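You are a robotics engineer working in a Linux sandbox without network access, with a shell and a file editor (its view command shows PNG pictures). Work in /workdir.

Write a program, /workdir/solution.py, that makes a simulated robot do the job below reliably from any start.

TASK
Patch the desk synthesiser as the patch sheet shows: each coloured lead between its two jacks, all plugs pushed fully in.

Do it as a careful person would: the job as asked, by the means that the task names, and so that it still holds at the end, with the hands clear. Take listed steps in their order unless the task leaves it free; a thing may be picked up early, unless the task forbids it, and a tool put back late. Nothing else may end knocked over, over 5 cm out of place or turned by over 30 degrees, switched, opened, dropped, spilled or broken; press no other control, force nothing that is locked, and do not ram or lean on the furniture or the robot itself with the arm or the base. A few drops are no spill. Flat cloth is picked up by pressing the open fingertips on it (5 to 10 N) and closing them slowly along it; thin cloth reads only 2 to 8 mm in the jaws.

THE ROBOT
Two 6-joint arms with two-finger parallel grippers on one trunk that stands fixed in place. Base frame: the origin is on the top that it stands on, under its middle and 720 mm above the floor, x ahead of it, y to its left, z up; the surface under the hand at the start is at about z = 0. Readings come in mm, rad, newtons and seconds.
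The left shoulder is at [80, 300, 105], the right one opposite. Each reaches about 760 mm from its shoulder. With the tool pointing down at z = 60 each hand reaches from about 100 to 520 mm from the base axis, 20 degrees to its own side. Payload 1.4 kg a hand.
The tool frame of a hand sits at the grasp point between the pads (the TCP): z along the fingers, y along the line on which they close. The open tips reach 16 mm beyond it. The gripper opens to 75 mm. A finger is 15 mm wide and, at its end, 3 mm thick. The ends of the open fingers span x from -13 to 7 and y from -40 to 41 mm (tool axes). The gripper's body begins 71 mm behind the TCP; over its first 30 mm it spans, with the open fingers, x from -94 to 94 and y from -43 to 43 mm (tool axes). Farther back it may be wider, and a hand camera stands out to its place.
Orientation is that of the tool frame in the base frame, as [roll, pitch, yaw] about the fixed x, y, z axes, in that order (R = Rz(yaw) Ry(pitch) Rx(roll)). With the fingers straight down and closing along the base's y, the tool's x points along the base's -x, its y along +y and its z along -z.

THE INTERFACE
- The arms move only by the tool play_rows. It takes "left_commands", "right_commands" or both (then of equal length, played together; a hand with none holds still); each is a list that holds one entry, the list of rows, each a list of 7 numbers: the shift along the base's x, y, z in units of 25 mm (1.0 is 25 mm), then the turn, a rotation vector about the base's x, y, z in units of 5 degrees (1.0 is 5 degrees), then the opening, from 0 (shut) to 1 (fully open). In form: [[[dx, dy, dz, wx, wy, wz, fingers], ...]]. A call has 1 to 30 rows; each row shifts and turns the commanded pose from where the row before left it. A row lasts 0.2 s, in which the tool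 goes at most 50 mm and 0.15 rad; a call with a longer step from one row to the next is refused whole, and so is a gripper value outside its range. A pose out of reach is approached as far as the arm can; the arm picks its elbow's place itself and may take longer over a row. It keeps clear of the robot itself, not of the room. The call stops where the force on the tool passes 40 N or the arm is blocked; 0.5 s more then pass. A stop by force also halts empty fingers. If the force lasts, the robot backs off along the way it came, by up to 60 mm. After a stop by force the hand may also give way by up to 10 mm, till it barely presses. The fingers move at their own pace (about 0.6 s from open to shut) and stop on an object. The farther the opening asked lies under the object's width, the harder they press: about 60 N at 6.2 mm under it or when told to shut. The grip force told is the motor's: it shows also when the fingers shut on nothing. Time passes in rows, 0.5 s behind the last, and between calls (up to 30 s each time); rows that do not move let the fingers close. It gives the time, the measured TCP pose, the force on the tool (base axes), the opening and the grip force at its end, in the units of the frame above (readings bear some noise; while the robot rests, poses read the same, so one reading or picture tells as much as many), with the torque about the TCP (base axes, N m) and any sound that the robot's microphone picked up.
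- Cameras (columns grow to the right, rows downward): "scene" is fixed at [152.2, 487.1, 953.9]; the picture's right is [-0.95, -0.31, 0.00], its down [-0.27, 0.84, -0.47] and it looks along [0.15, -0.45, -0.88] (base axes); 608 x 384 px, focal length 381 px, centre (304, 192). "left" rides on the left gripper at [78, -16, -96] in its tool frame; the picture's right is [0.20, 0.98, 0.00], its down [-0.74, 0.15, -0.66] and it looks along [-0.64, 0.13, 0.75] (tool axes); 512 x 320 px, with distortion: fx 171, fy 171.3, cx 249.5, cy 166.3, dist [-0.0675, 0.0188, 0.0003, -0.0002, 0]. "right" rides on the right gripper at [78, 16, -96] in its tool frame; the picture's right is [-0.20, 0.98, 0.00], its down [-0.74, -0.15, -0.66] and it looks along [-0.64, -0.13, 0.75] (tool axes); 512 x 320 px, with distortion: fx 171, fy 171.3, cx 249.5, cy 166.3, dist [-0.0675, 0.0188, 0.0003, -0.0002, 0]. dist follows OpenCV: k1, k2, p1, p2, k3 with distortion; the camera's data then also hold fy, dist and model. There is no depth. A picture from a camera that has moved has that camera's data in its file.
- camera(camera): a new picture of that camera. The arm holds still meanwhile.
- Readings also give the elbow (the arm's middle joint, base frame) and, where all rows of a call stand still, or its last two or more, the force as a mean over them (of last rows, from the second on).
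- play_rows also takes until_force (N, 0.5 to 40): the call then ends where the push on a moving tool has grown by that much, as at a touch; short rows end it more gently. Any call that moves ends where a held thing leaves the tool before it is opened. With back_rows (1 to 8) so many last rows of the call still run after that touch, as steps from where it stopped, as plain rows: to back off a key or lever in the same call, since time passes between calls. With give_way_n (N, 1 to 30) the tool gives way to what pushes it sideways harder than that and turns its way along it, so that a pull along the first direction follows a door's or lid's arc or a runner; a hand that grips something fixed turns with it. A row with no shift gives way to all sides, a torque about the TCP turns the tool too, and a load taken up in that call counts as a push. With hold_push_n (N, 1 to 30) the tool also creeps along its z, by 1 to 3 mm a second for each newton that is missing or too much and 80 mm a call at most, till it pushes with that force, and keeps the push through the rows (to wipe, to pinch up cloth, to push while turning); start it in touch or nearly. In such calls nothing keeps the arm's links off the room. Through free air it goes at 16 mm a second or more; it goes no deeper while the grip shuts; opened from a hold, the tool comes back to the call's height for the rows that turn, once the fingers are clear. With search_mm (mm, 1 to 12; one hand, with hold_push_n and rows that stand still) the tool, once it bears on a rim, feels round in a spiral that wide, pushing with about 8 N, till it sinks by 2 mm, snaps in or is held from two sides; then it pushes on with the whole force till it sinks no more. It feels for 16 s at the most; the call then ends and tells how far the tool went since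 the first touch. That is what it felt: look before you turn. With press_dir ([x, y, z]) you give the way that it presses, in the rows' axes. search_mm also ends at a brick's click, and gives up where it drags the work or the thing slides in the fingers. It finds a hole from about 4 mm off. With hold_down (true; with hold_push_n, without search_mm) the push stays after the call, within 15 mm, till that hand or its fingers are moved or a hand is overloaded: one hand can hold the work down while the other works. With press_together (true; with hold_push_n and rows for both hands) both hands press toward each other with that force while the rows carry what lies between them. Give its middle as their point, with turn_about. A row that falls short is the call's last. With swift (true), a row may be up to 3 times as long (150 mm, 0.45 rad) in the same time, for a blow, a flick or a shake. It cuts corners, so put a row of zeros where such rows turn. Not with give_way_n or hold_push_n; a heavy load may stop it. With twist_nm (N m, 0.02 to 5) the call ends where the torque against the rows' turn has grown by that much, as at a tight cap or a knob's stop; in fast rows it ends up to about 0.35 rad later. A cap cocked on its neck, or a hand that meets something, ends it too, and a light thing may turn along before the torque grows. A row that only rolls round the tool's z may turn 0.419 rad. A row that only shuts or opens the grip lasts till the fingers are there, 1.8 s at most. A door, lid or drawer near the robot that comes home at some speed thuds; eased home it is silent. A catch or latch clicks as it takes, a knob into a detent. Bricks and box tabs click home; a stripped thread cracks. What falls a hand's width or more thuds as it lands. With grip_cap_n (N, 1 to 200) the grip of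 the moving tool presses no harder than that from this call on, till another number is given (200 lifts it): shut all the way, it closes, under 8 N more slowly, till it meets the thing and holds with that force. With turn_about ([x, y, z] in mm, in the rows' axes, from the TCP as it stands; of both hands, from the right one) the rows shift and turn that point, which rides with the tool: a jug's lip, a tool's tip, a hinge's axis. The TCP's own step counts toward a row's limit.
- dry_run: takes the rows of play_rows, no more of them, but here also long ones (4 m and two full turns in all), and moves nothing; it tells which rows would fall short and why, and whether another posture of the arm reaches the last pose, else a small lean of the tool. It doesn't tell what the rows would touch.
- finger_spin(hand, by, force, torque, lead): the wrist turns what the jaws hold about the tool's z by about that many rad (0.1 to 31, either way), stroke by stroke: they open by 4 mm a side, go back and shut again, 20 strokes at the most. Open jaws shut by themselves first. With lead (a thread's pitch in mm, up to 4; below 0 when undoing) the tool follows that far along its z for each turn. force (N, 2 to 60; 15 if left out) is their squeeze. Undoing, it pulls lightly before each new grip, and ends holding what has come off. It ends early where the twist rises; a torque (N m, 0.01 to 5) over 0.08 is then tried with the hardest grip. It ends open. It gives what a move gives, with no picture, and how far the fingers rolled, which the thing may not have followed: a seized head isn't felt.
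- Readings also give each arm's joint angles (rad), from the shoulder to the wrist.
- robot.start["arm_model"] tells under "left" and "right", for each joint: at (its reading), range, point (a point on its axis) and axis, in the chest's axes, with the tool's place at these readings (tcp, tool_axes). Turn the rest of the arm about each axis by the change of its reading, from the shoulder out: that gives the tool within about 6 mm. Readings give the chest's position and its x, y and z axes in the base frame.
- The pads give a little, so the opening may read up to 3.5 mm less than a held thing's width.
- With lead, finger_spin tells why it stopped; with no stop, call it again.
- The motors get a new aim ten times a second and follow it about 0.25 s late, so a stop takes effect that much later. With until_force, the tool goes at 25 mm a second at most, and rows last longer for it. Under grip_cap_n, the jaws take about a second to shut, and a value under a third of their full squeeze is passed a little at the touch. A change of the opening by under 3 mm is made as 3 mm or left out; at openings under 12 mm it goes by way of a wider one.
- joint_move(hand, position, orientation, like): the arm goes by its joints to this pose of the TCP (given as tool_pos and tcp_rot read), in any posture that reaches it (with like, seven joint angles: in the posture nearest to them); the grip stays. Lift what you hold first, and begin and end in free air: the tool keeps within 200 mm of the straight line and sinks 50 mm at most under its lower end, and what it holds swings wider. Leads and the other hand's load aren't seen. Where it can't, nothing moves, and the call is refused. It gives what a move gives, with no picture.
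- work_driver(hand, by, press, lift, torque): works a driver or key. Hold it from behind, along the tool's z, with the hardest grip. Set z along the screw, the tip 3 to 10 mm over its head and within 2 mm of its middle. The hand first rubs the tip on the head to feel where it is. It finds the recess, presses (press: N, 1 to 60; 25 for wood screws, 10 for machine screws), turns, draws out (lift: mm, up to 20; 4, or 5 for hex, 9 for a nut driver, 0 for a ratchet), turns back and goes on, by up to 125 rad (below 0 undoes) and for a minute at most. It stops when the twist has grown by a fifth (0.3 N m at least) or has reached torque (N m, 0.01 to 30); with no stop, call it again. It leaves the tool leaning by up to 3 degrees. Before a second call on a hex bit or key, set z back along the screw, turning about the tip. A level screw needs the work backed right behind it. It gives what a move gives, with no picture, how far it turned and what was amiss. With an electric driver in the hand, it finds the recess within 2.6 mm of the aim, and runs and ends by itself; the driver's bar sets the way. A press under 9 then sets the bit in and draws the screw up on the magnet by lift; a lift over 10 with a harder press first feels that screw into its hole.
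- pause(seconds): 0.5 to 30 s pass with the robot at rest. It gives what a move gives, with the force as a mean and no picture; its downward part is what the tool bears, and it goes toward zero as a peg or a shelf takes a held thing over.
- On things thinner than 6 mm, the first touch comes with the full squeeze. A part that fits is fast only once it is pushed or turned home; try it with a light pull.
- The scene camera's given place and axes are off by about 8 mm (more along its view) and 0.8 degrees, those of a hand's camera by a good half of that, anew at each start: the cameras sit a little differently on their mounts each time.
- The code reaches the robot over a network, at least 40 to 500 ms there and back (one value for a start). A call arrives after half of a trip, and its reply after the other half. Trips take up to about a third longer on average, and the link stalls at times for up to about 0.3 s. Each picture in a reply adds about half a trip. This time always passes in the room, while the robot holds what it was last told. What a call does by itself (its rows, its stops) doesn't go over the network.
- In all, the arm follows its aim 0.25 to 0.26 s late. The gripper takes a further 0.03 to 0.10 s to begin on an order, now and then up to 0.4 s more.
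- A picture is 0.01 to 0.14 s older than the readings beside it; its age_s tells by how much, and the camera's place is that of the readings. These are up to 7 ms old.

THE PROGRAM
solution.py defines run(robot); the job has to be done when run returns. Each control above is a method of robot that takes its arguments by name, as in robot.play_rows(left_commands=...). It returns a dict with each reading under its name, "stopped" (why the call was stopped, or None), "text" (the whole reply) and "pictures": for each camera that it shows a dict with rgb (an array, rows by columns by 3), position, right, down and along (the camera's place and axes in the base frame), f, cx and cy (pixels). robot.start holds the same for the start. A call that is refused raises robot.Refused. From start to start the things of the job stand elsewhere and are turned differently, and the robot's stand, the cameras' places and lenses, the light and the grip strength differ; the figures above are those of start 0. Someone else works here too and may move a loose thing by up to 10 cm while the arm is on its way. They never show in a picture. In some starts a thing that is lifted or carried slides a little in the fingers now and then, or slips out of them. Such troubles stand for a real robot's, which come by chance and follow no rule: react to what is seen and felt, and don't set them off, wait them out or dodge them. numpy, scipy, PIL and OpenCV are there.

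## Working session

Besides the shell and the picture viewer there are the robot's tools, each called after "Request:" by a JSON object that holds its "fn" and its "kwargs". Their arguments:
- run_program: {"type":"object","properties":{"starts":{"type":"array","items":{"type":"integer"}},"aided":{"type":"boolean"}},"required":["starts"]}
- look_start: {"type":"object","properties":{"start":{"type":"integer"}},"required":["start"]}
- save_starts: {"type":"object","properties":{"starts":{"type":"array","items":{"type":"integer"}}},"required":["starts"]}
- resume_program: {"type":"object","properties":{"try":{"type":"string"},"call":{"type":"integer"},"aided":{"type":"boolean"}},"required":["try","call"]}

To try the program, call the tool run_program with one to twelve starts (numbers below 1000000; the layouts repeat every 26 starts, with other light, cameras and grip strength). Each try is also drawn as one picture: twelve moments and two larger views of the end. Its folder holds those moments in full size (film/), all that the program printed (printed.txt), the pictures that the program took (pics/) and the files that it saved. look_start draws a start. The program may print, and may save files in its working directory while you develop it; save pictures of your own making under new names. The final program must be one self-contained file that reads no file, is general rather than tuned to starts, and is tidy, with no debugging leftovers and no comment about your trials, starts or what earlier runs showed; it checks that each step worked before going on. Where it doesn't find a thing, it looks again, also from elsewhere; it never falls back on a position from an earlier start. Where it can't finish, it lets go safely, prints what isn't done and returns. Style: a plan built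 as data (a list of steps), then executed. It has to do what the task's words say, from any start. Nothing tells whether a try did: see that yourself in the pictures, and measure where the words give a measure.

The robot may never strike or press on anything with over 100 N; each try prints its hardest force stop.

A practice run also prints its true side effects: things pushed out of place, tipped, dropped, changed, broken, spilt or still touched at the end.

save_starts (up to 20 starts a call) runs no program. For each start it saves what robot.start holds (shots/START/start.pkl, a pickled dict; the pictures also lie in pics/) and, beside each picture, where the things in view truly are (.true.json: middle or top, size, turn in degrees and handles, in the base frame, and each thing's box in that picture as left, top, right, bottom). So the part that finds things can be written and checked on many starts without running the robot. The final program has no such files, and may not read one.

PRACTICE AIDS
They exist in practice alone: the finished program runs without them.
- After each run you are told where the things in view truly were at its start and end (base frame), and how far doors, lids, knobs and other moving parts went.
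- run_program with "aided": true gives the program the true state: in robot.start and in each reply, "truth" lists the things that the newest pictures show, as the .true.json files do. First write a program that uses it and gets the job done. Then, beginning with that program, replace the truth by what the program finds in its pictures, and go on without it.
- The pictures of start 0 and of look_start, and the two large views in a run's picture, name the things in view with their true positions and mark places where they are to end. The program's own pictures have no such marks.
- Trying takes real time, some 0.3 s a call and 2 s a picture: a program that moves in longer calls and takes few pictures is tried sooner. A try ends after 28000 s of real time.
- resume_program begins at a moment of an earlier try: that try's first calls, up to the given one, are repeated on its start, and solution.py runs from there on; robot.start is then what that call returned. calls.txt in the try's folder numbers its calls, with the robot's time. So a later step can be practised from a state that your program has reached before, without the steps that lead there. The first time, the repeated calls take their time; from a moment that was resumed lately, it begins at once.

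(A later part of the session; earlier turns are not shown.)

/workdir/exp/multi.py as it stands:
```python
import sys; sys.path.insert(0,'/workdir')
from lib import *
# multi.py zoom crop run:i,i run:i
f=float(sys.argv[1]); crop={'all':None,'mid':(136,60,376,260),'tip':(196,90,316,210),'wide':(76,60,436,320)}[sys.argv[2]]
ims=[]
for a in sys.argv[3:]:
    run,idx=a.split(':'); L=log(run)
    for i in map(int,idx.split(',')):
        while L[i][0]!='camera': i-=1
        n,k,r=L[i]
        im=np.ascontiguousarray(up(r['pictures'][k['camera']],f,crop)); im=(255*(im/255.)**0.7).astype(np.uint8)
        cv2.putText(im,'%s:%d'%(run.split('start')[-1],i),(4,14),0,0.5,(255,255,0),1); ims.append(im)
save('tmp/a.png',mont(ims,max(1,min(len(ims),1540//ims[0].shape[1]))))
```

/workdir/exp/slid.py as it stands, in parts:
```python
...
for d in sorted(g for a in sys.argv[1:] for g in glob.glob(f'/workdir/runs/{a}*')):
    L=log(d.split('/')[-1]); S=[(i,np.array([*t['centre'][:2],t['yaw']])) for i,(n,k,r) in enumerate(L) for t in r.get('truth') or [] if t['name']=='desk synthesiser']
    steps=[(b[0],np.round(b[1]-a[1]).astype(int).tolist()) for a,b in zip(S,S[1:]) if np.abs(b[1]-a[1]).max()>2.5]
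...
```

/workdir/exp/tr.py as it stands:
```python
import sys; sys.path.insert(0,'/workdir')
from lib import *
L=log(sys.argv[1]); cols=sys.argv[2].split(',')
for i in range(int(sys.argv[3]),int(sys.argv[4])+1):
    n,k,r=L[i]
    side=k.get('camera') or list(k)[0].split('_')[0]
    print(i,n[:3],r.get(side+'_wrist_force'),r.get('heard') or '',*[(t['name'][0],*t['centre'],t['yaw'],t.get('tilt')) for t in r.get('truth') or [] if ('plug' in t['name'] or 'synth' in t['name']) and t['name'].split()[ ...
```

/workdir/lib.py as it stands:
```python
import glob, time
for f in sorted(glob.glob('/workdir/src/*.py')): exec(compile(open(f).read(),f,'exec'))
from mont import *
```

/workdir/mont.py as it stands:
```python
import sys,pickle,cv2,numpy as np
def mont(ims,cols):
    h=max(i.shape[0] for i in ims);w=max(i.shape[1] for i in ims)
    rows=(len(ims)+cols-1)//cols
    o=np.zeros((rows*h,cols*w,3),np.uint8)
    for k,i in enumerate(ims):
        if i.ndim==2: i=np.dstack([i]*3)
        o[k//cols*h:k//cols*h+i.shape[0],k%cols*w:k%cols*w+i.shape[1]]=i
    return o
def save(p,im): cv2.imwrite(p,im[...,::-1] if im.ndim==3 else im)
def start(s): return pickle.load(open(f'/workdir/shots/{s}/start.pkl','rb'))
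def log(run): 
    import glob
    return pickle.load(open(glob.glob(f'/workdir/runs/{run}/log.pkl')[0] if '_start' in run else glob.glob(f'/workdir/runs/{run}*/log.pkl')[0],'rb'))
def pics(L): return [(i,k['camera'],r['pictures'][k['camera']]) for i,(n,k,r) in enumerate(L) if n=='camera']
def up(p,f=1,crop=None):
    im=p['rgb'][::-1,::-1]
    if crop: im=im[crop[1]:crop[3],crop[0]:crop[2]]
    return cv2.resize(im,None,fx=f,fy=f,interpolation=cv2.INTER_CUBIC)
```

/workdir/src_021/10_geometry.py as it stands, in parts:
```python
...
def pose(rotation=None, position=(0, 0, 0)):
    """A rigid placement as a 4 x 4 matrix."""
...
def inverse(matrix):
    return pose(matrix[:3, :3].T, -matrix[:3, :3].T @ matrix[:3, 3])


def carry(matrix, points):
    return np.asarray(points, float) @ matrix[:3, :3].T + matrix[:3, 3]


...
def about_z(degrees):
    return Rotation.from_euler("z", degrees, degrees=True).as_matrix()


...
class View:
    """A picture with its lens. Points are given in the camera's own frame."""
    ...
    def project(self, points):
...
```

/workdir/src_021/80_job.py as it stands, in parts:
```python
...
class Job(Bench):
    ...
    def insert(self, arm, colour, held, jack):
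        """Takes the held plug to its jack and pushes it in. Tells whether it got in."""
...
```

```bash
cd /workdir; python3 exp/tr.py 021_start36 blue,yellow,desk 121 134 | cut -c1-260; python3 exp/multi.py 1.5 all 021_start36:123,130,136,170,184,198; ls runs/021_start36 runs/021_start36/film
```

```text
121 cam None  ('y', 494.0, -190.0, 6.0, -60.0, 90) ('y', 514.0, -224.0, 6.0, -60.0, 90) ('b', 320.0, 132.0, 6.0, -126.0, 90) ('b', 346.0, 194.0, 30.0, -100.0, 90) ('d', 409.0, 102.0, 36.0, -100.0, 0)
122 pla [0.1, 0.8, -0.4]  ('y', 494.0, -190.0, 6.0, -60.0, 90) ('y', 514.0, -224.0, 6.0, -60.0, 90) ('b', 320.0, 132.0, 6.0, -126.0, 90) ('b', 346.0, 194.0, 30.0, -100.0, 90) ('d', 409.0, 102.0, 36.0, -100.0, 0)
123 cam None  ('y', 494.0, -190.0, 6.0, -60.0, 90) ('y', 514.0, -224.0, 6.0, -60.0, 90) ('b', 320.0, 132.0, 6.0, -126.0, 90) ('b', 346.0, 194.0, 30.0, -100.0, 90) ('d', 409.0, 102.0, 36.0, -100.0, 0)
124 pla [0.2, 0.4, 1.0]  ('y', 494.0, -190.0, 6.0, -60.0, 90) ('y', 514.0, -224.0, 6.0, -60.0, 90) ('b', 320.0, 132.0, 6.0, -126.0, 90) ('b', 346.0, 194.0, 30.0, -100.0, 90) ('d', 409.0, 102.0, 36.0, -100.0, 0)
125 pla [0.2, -0.2, 0.7]  ('y', 494.0, -190.0, 6.0, -60.0, 90) ('y', 514.0, -224.0, 6.0, -60.0, 90) ('b', 320.0, 132.0, 6.0, -126.0, 90) ('b', 346.0, 194.0, 30.0, -100.0, 90) ('d', 409.0, 102.0, 36.0, -100.0, 0)
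126 pla [-1.9, 1.3, 8.5]  ('y', 494.0, -190.0, 6.0, -60.0, 90) ('y', 514.0, -224.0, 6.0, -60.0, 90) ('b', 320.0, 132.0, 6.0, -126.0, 90) ('b', 346.0, 194.0, 30.0, -100.0, 90) ('d', 409.0, 102.0, 36.0, -100.0, 0)
127 pla [-0.3, -0.1, 4.4]  ('y', 494.0, -190.0, 6.0, -60.0, 90) ('y', 514.0, -224.0, 6.0, -60.0, 90) ('b', 321.0, 132.0, 6.0, -127.0, 90) ('b', 346.0, 194.0, 30.0, -100.0, 90) ('d', 409.0, 102.0, 36.0, -100.0, 0)
128 pla [-1.6, -0.3, -3.5]  ('y', 494.0, -190.0, 6.0, -60.0, 90) ('y', 514.0, -224.0, 6.0, -60.0, 90) ('b', 324.0, 140.0, 45.0, -127.0, 91) ('b', 346.0, 194.0, 30.0, -100.0, 90) ('d', 409.0, 102.0, 36.0, -100.0, 0)
129 pla [0.4, 0.7, -1.0]  ('y', 494.0, -190.0, 6.0, -60.0, 90) ('y', 514.0, -224.0, 6.0, -60.0, 90) ('b', 326.0, 134.0, 97.0, -100.0, 93) ('b', 346.0, 194.0, 30.0, -100.0, 90) ('d', 409.0, 102.0, 36.0, -100.0, 0)
130 cam None  ('y', 494.0, -190.0, 6.0, -60.0, 90) ('y', 514.0, -224.0, 6.0, -60.0, 90) ('b', 326.0, 134.0, 97.0, -100.0, 93) ('b', 346.0, 194.0, 30.0, -100.0, 90) ('d', 409.0, 102.0, 36.0, -100.0, 0)
131 pla [-4.5, 3.5, 12.7]  ('y', 494.0, -190.0, 6.0, -60.0, 90) ('y', 514.0, -224.0, 6.0, -60.0, 90) ('b', 330.0, 129.0, 57.0, -100.0, 98) ('b', 346.0, 194.0, 30.0, -100.0, 90) ('d', 409.0, 102.0, 36.0, -100.0, 0)
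132 pla [-2.7, 1.6, 1.4]  ('y', 494.0, -190.0, 6.0, -60.0, 90) ('y', 514.0, -224.0, 6.0, -60.0, 90) ('b', 333.0, 128.0, 58.0, -100.0, 99) ('b', 346.0, 194.0, 30.0, -100.0, 90) ('d', 409.0, 102.0, 36.0, -100.0, 0)
133 pla [-0.4, 0.4, 0.7]  ('y', 494.0, -190.0, 6.0, -60.0, 90) ('y', 514.0, -224.0, 6.0, -60.0, 90) ('b', 311.0, 120.0, 6.0, -133.0, 90) ('b', 346.0, 194.0, 30.0, -100.0, 90) ('d', 409.0, 102.0, 36.0, -100.0, 0)
134 pla [-0.1, -0.4, -1.2]  ('y', 494.0, -190.0, 6.0, -60.0, 90) ('y', 514.0, -224.0, 6.0, -60.0, 90) ('b', 311.0, 120.0, 6.0, -133.0, 90) ('b', 346.0, 194.0, 30.0, -100.0, 90) ('d', 409.0, 102.0, 36.0, -100.0, 0)
runs/021_start36:
calls.txt
dbg.txt
film
film.png
log.pkl
pics
printed.txt
solution.py

runs/021_start36/film:
00_0s.png
01_49s.png
02_109s.png
03_187s.png
04_295s.png
05_469s.png
06_736s.png
07_907s.png
08_1120s.png
09_1386s.png
10_1707s.png
11_2010s.png
```

View /workdir/tmp/a.png

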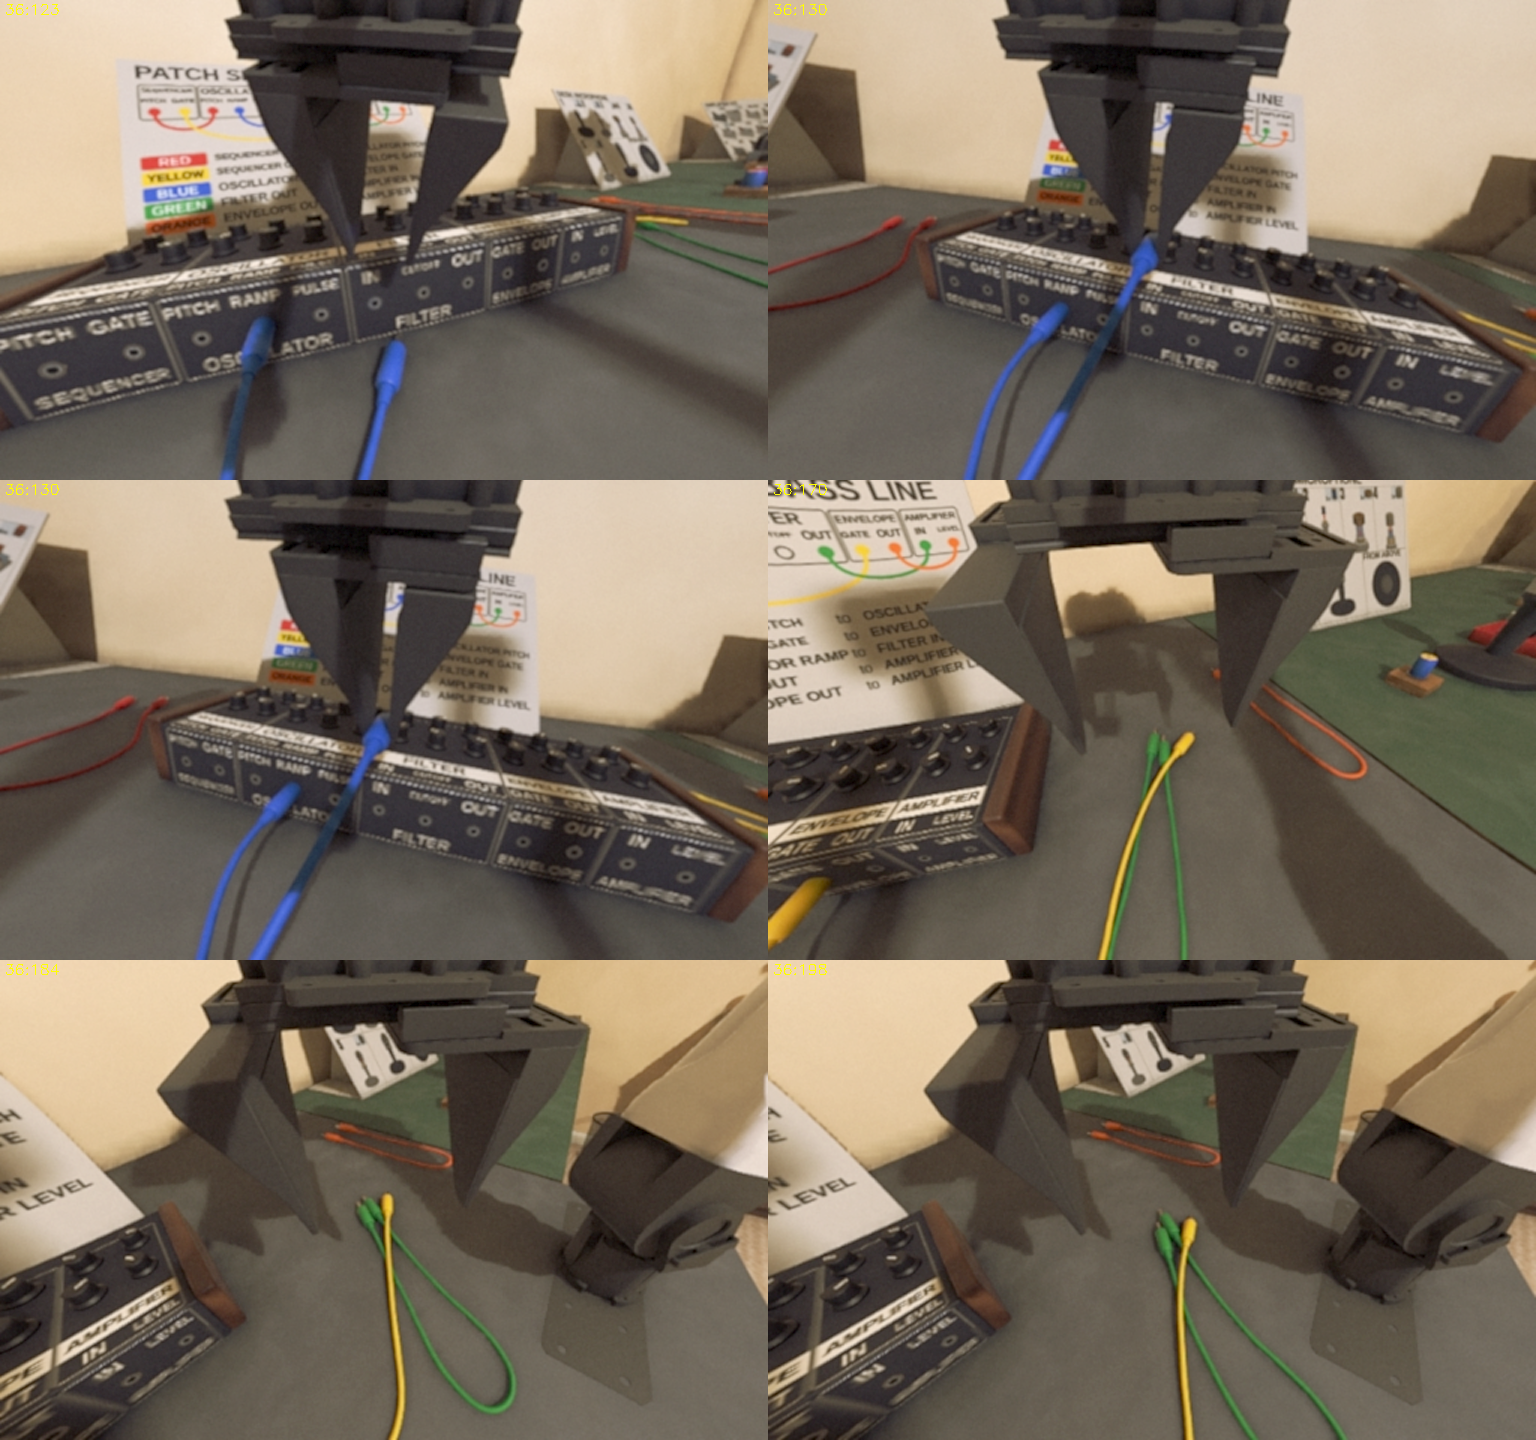

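```bash
cd /workdir; python3 exp/tr.py 021_start36 green,yellow 134 170 | cut -c1-230 | awk 'NR%2==1'; grep -E 'sees|drag|stretch|cord held' runs/021_start36/dbg.txt | sed -n 1,22p | cut -c1-330; python3 exp/multi.py 1.5 all 021_start36:138,174,188 021_start34:300,302,314 
```

```text
134 pla [-0.1, -0.4, -1.2]  ('y', 494.0, -190.0, 6.0, -60.0, 90) ('y', 514.0, -224.0, 6.0, -60.0, 90) ('g', 377.0, -227.0, 6.0, -120.0, 90) ('g', 357.0, -262.0, 6.0, -120.0, 90)
136 pla [-0.6, -1.0, -1.3]  ('y', 494.0, -190.0, 6.0, -60.0, 90) ('y', 514.0, -224.0, 6.0, -60.0, 90) ('g', 377.0, -227.0, 6.0, -120.0, 90) ('g', 357.0, -262.0, 6.0, -120.0, 90)
138 pla [-1.0, 0.2, 0.7]  ('y', 494.0, -190.0, 6.0, -60.0, 90) ('y', 514.0, -224.0, 6.0, -60.0, 90) ('g', 377.0, -227.0, 6.0, -120.0, 90) ('g', 357.0, -262.0, 6.0, -120.0, 90)
140 pla [0.4, 0.3, 0.3]  ('y', 494.0, -190.0, 6.0, -60.0, 90) ('y', 514.0, -224.0, 6.0, -60.0, 90) ('g', 377.0, -227.0, 6.0, -120.0, 90)
142 pla [-0.2, -0.5, 6.0]  ('y', 494.0, -190.0, 6.0, -60.0, 90) ('y', 514.0, -224.0, 6.0, -60.0, 90) ('g', 377.0, -227.0, 6.0, -120.0, 90)
144 pla [0.9, 0.2, -0.6]  ('y', 483.0, -191.0, 42.0, -59.0, 90) ('y', 514.0, -224.0, 6.0, -60.0, 90) ('g', 377.0, -227.0, 6.0, -120.0, 90)
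146 pla [-0.7, -1.7, -0.2]  ('y', 293.0, 38.0, 92.0, -100.0, 89) ('y', 363.0, -260.0, 7.0, -147.0, 84) ('g', 377.0, -226.0, 6.0, -119.0, 90)
148 pla [0.3, -0.9, -1.1]  ('y', 294.0, 40.0, 27.0, -100.0, 89) ('y', 364.0, -259.0, 7.0, -144.0, 84) ('g', 377.0, -226.0, 6.0, -119.0, 90) ('g', 361.0, -233.0, 6.0, -109.0, 90)
150 pla [-0.2, -0.8, -0.6]  ('y', 295.0, 42.0, 28.0, -100.0, 89) ('y', 364.0, -259.0, 7.0, -144.0, 84) ('g', 377.0, -226.0, 6.0, -119.0, 90) ('g', 361.0, -233.0, 6.0, -109.0, 90)
152 pla [-0.5, -0.2, -0.8]  ('y', 304.0, 41.0, 29.0, -100.0, 89) ('y', 364.0, -259.0, 7.0, -144.0, 84) ('g', 377.0, -226.0, 6.0, -119.0, 90) ('g', 361.0, -233.0, 6.0, -109.0, 90)
154 pla [-13.1, 1.5, -0.5]  ('y', 304.0, 40.0, 28.0, -98.0, 87) ('y', 364.0, -259.0, 7.0, -144.0, 84) ('g', 377.0, -226.0, 6.0, -119.0, 90) ('g', 361.0, -233.0, 6.0, -109.0, 90)
156 pla [1.4, 1.4, -1.1]  ('y', 298.0, 38.0, 26.0, -101.0, 89) ('y', 364.0, -259.0, 7.0, -143.0, 84) ('g', 377.0, -226.0, 6.0, -119.0, 90) ('g', 361.0, -233.0, 6.0, -109.0, 90)
158 pla [-0.9, -1.5, -1.3]  ('y', 300.0, 42.0, 33.0, -100.0, 89) ('y', 364.0, -259.0, 7.0, -143.0, 84) ('g', 377.0, -226.0, 6.0, -119.0, 90) ('g', 361.0, -233.0, 6.0, -109.0, 90)
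160 pla [-1.7, -1.3, 0.2]  ('y', 305.0, 40.0, 30.0, -100.0, 89) ('y', 364.0, -259.0, 7.0, -143.0, 84) ('g', 377.0, -226.0, 6.0, -119.0, 90) ('g', 361.0, -233.0, 6.0, -109.0, 90)
162 pla [-8.9, 2.9, 3.3]  ('y', 317.0, 37.0, 30.0, -99.0, 89) ('y', 364.0, -259.0, 7.0, -143.0, 84) ('g', 377.0, -226.0, 6.0, -119.0, 90) ('g', 361.0, -233.0, 6.0, -109.0, 90)
164 pla [-0.2, 1.6, 0.4]  ('y', 317.0, 37.0, 30.0, -100.0, 89) ('y', 364.0, -259.0, 7.0, -143.0, 84) ('g', 377.0, -226.0, 6.0, -119.0, 90) ('g', 361.0, -233.0, 6.0, -109.0, 90)
166 cam None  ('y', 317.0, 37.0, 30.0, -100.0, 89) ('y', 364.0, -259.0, 7.0, -143.0, 84) ('g', 377.0, -226.0, 6.0, -119.0, 90) ('g', 361.0, -233.0, 6.0, -109.0, 90)
168 cam None  ('y', 364.0, -259.0, 7.0, -143.0, 84) ('g', 377.0, -226.0, 6.0, -119.0, 90) ('g', 361.0, -233.0, 6.0, -109.0, 90)
170 cam None  ('y', 317.0, 37.0, 30.0, -100.0, 89) ('y', 364.0, -259.0, 7.0, -143.0, 84) ('g', 377.0, -226.0, 6.0, -119.0, 90) ('g', 361.0, -233.0, 6.0, -109.0, 90)
[38] right sees g0.95/0.25+0(370,-226,-29) y0.79/0.03+0(488,-189,28) g0.78/0.46+0(335,-252,-29) y0.77/0.13+0(507,-224,30) o0.67/0.00+0(370,-367,0)
[40] right sees g0.96/0.14+0(370,-225,-30) o0.95/0.03+0(460,-406,1) y0.94/0.00+0(507,-222,29) y0.94/0.00+0(487,-187,30) o0.93/0.03+0(458,-366,2) g0.84/0.59+0(350,-260,-30)
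[44] left sees r0.96/0.01+0(525,504,21) r0.95/0.02+0(538,466,21) b0.89/0.16+0(336,407,-19) b0.74/2.61+0(325,608,1) b0.71/0.01+0(325,370,-18) b0.70/2.82+0(314,616,-86)
[46] left sees r0.96/0.00+0(527,502,21) r0.96/0.01+0(541,464,20)
[50] right sees g0.94/0.32+0(368,-226,-32) g0.87/0.58+0(342,-255,-28) y0.67/1.03-3(388,-249,32)
[52] right sees g0.85/0.50+0(338,-255,-31) y0.76/0.48+0(492,-192,28) y0.65/1.35+3(360,-267,32)
[56] left sees b0.96/0.00+0(322,367,-18) b0.93/0.10+0(335,404,-20)
[58] left sees b0.94/0.00+0(322,368,-19) b0.93/0.26-3(334,405,-19)
[81] left sees b0.94/0.08+0(333,393,35)
[83] left sees b0.92/0.02+0(331,390,34)
[121] left sees b0.94/0.00+0(315,131,-37)
[123] left sees b0.95/0.00+0(315,131,-36)
[139] right sees y0.97/0.00+0(487,-185,30) y0.97/0.00+0(506,-220,30)
[168] right sees y0.95/0.37-3(357,-256,-53)
[170] right sees y0.94/0.50-3(358,-256,-55) y0.67/0.35+0(226,-139,155)
[170] drag yellow [ 358.03 -256.55] -55.53 at [ 301.26 -187.2 ] -47.53 right (False, 2, 0, 0, 15.0) [-82.99 -18.36   0.  ] to [ 289.82 -252.15] -33.08 5.48
[172] stretch [ 300.76 -187.68] -43.53 1.0 0.0 0
[176] cord held 2.5
[182] right sees y0.95/1.44-6(278,-272,-54)
[184] right sees y0.93/1.46-6(279,-273,-55)
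[184] drag yellow [ 279.42 -273.62] -55.41 at [ 234.27 -207.61] -51.41 right (False, 2, 0, 0, 15.0) [-51.2   20.08   0.  ] to [ 235.48 -246.89] -48.56 4.66
[186] stretch [ 234.27 -207.61] -51.41 1.0 0.0 0
```

View /workdir/tmp/a.png

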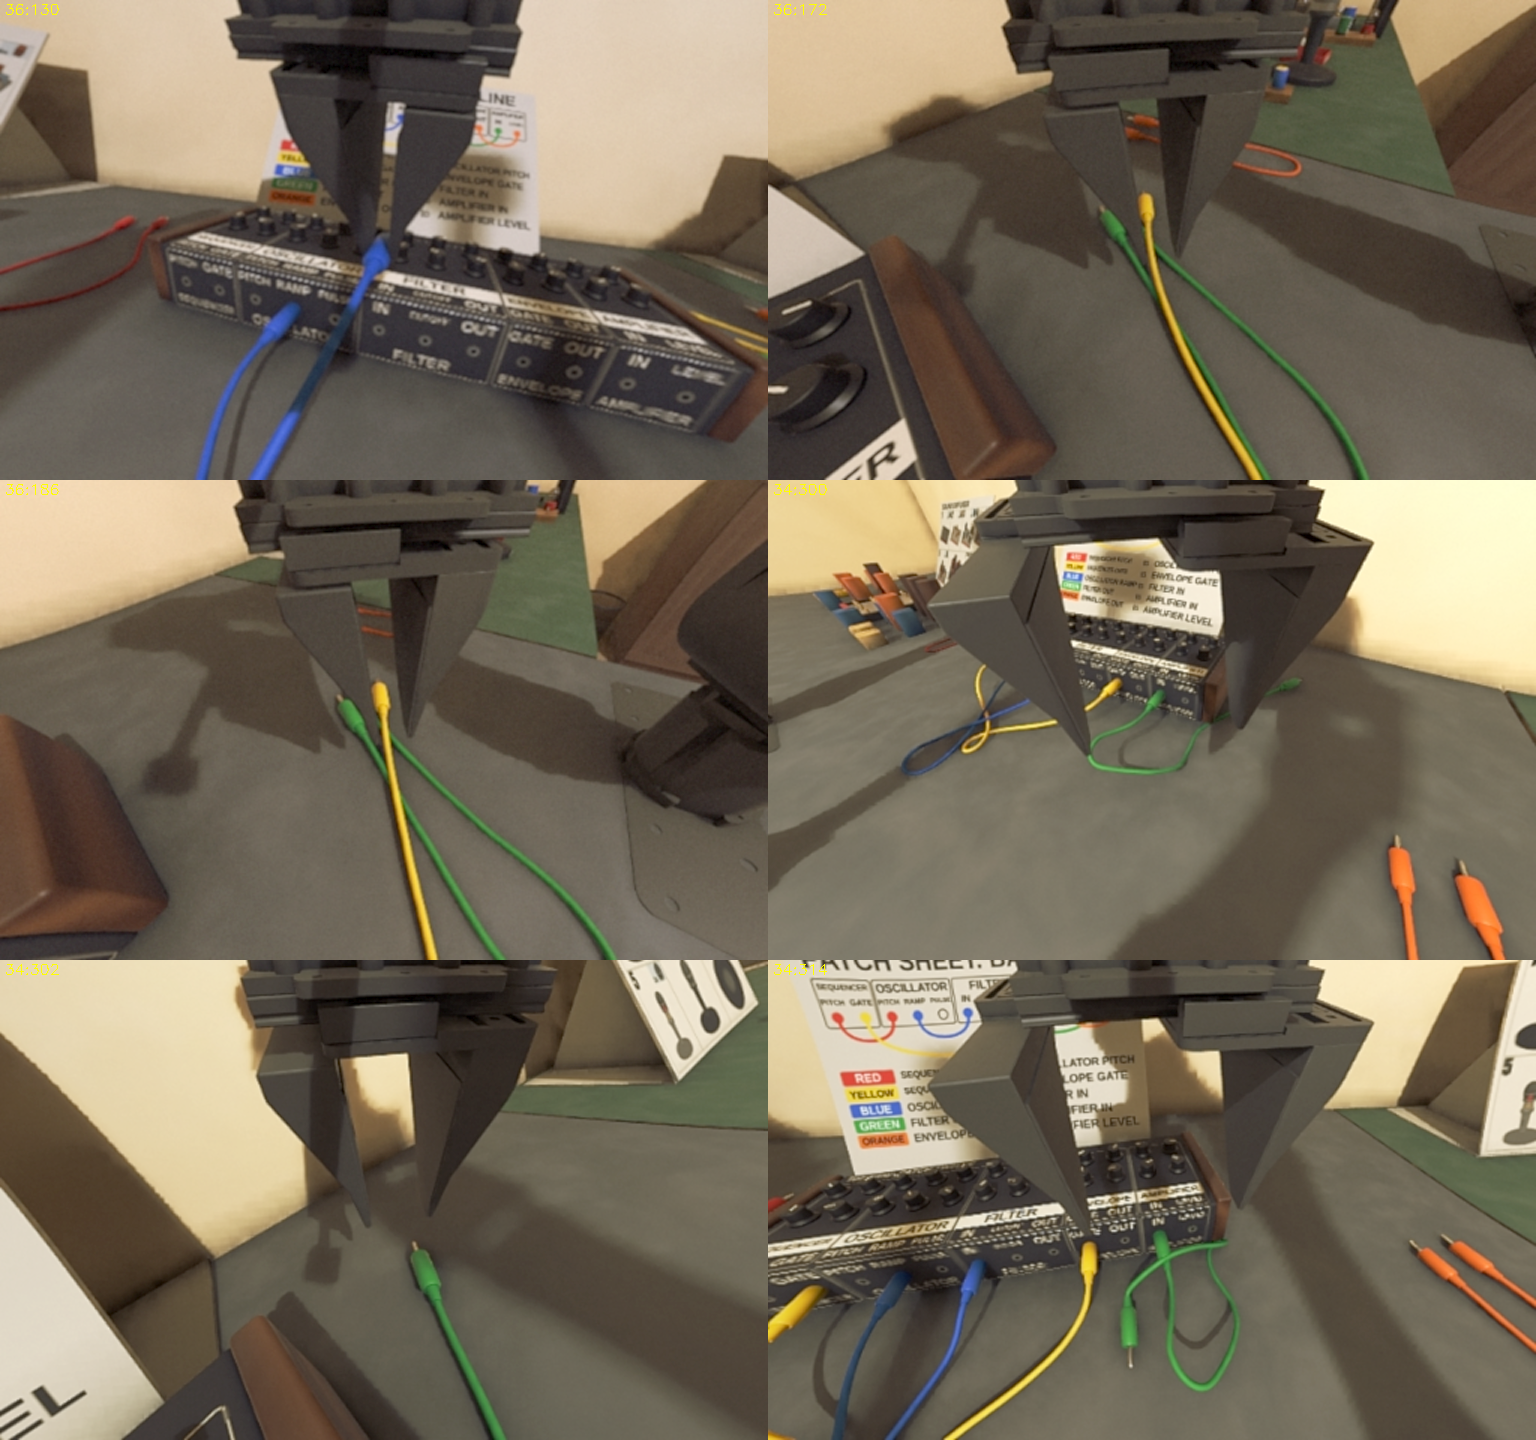

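```bash
cd /workdir; python3 exp/tr.py 021_start34 green,desk 300 324 | cut -c1-200; python3 - <<'E'
import sys; sys.path.insert(0,'/workdir')
from lib import *
ims=[]
for run,idx in (('021_start34',(147,275,296,298,300,312,314,316,330)),('020_start8',(165,167,169,178,180,182))):
    L=log(run)
    for i in idx:
        while L[i][0]!='camera': i-=1
        n,k,r=L[i]; pic=r['pictures'][k['camera']]; v=View(pic)
        s=[t for j in range(i,0,-1) for t in L[j][2].get('truth') or [] if t['name']=='desk synthesiser'][0]
        T=pose(about_z(s['yaw']+90),(*s['centre'][:2],0)); c=carry(T,(-66,-212,0))
        px=v.project(carry(inverse(v.told),c)); x,y=np.clip(px,(75,60),(437,260)).astype(int)
        im=np.ascontiguousarray(up(pic,2,(x-75,y-60,x+75,y+60))); im=(255*(im/255.)**0.7).astype(np.uint8)
        cv2.putText(im,'%s:%d'%(run[-2:],i),(4,14),0,0.5,(255,255,0),1); ims.append(im)
save('tmp/a.png',mont(ims,5))
E
```

```text
300 cam None  ('g', 575.0, -274.0, 6.0, 65.0, 90) ('g', 410.0, -153.0, 30.0, 100.0, 90)
301 pla [3.3, 0.6, 0.6]  ('g', 575.0, -274.0, 6.0, 65.0, 90) ('g', 410.0, -153.0, 30.0, 100.0, 90)
302 cam None  ('g', 575.0, -274.0, 6.0, 65.0, 90) ('d', 465.0, 2.0, 36.0, -81.0, 0)
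303 pla [1.9, -0.1, 0.8]  ('g', 575.0, -274.0, 6.0, 65.0, 90) ('d', 465.0, 2.0, 36.0, -81.0, 0)
304 pla [0.8, 0.8, 0.2]  ('g', 575.0, -274.0, 6.0, 65.0, 90) ('d', 465.0, 2.0, 36.0, -81.0, 0)
305 pla [1.7, 1.1, 2.2]  ('g', 575.0, -274.0, 6.0, 65.0, 90) ('d', 465.0, 2.0, 36.0, -81.0, 0)
306 pla [0.3, 0.9, 1.7]  ('g', 575.0, -275.0, 6.0, 65.0, 90) ('d', 465.0, 2.0, 36.0, -81.0, 0)
307 pla [-1.8, 0.1, -1.0]  ('g', 567.0, -275.0, 40.0, 63.0, 89) ('d', 465.0, 2.0, 36.0, -81.0, 0)
308 pla [-2.5, 1.7, -0.5]  ('g', 564.0, -274.0, 47.0, 62.0, 87) ('d', 465.0, 2.0, 36.0, -81.0, 0)
309 pla [2.9, -8.2, -5.4]  ('g', 387.0, -110.0, 79.0, 103.0, 103) ('d', 459.0, 2.0, 36.0, -82.0, 0)
310 pla [-0.7, -1.4, -0.1]  ('g', 392.0, -117.0, 76.0, 103.0, 102) ('d', 458.0, 2.0, 36.0, -83.0, 0)
311 pla [1.2, 0.0, -0.4]  ('g', 384.0, -107.0, 69.0, 20.0, 164) ('d', 458.0, 2.0, 36.0, -83.0, 0)
312 pla [-1.1, 0.1, 0.5]  ('g', 335.0, -121.0, 7.0, 97.0, 84) ('d', 458.0, 2.0, 36.0, -83.0, 0)
313 pla [0.1, 0.5, -0.7]  ('g', 335.0, -121.0, 7.0, 97.0, 84) ('d', 458.0, 2.0, 36.0, -83.0, 0)
314 cam None  ('g', 335.0, -121.0, 7.0, 97.0, 84) ('g', 399.0, -151.0, 30.0, 98.0, 91) ('d', 458.0, 2.0, 36.0, -83.0, 0)
315 pla [-0.2, 0.7, 0.1]  ('g', 335.0, -121.0, 7.0, 97.0, 84) ('g', 399.0, -151.0, 30.0, 98.0, 91) ('d', 458.0, 2.0, 36.0, -83.0, 0)
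316 cam None  ('g', 335.0, -121.0, 7.0, 97.0, 84) ('g', 399.0, -151.0, 30.0, 98.0, 91) ('d', 458.0, 2.0, 36.0, -83.0, 0)
317 pla [0.0, -0.6, 0.7]  ('g', 335.0, -121.0, 7.0, 97.0, 84) ('g', 399.0, -151.0, 30.0, 98.0, 91) ('d', 458.0, 2.0, 36.0, -83.0, 0)
318 pla [-0.3, -0.1, 1.3]  ('g', 334.0, -120.0, 8.0, 100.0, 81) ('g', 399.0, -151.0, 30.0, 98.0, 91) ('d', 458.0, 2.0, 36.0, -83.0, 0)
319 pla [-1.7, 0.0, 9.2]  ('g', 333.0, -120.0, 8.0, 101.0, 81) ('g', 399.0, -151.0, 30.0, 98.0, 91) ('d', 458.0, 2.0, 36.0, -83.0, 0)
320 pla [-1.4, -1.3, 6.4]  ('g', 333.0, -121.0, 8.0, 98.0, 82) ('g', 399.0, -151.0, 30.0, 98.0, 91) ('d', 458.0, 2.0, 36.0, -83.0, 0)
321 pla [-0.6, 0.3, -0.8]  ('g', 340.0, -126.0, 47.0, 97.0, 83) ('g', 399.0, -151.0, 30.0, 98.0, 91) ('d', 458.0, 2.0, 36.0, -83.0, 0)
322 pla [5.3, 0.2, -4.3]  ('g', 316.0, -255.0, 90.0, -162.0, 85) ('g', 399.0, -151.0, 30.0, 98.0, 91) ('d', 458.0, 2.0, 36.0, -83.0, 0)
323 pla [-1.4, -0.1, -1.4]  ('g', 316.0, -254.0, 88.0, -162.0, 85) ('g', 399.0, -151.0, 30.0, 98.0, 91) ('d', 458.0, 2.0, 36.0, -83.0, 0)
324 pla [0.2, -0.7, 1.0]  ('g', 320.0, -256.0, 16.0, -162.0, 85) ('g', 399.0, -151.0, 30.0, 98.0, 91) ('d', 458.0, 2.0, 36.0, -83.0, 0)
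```

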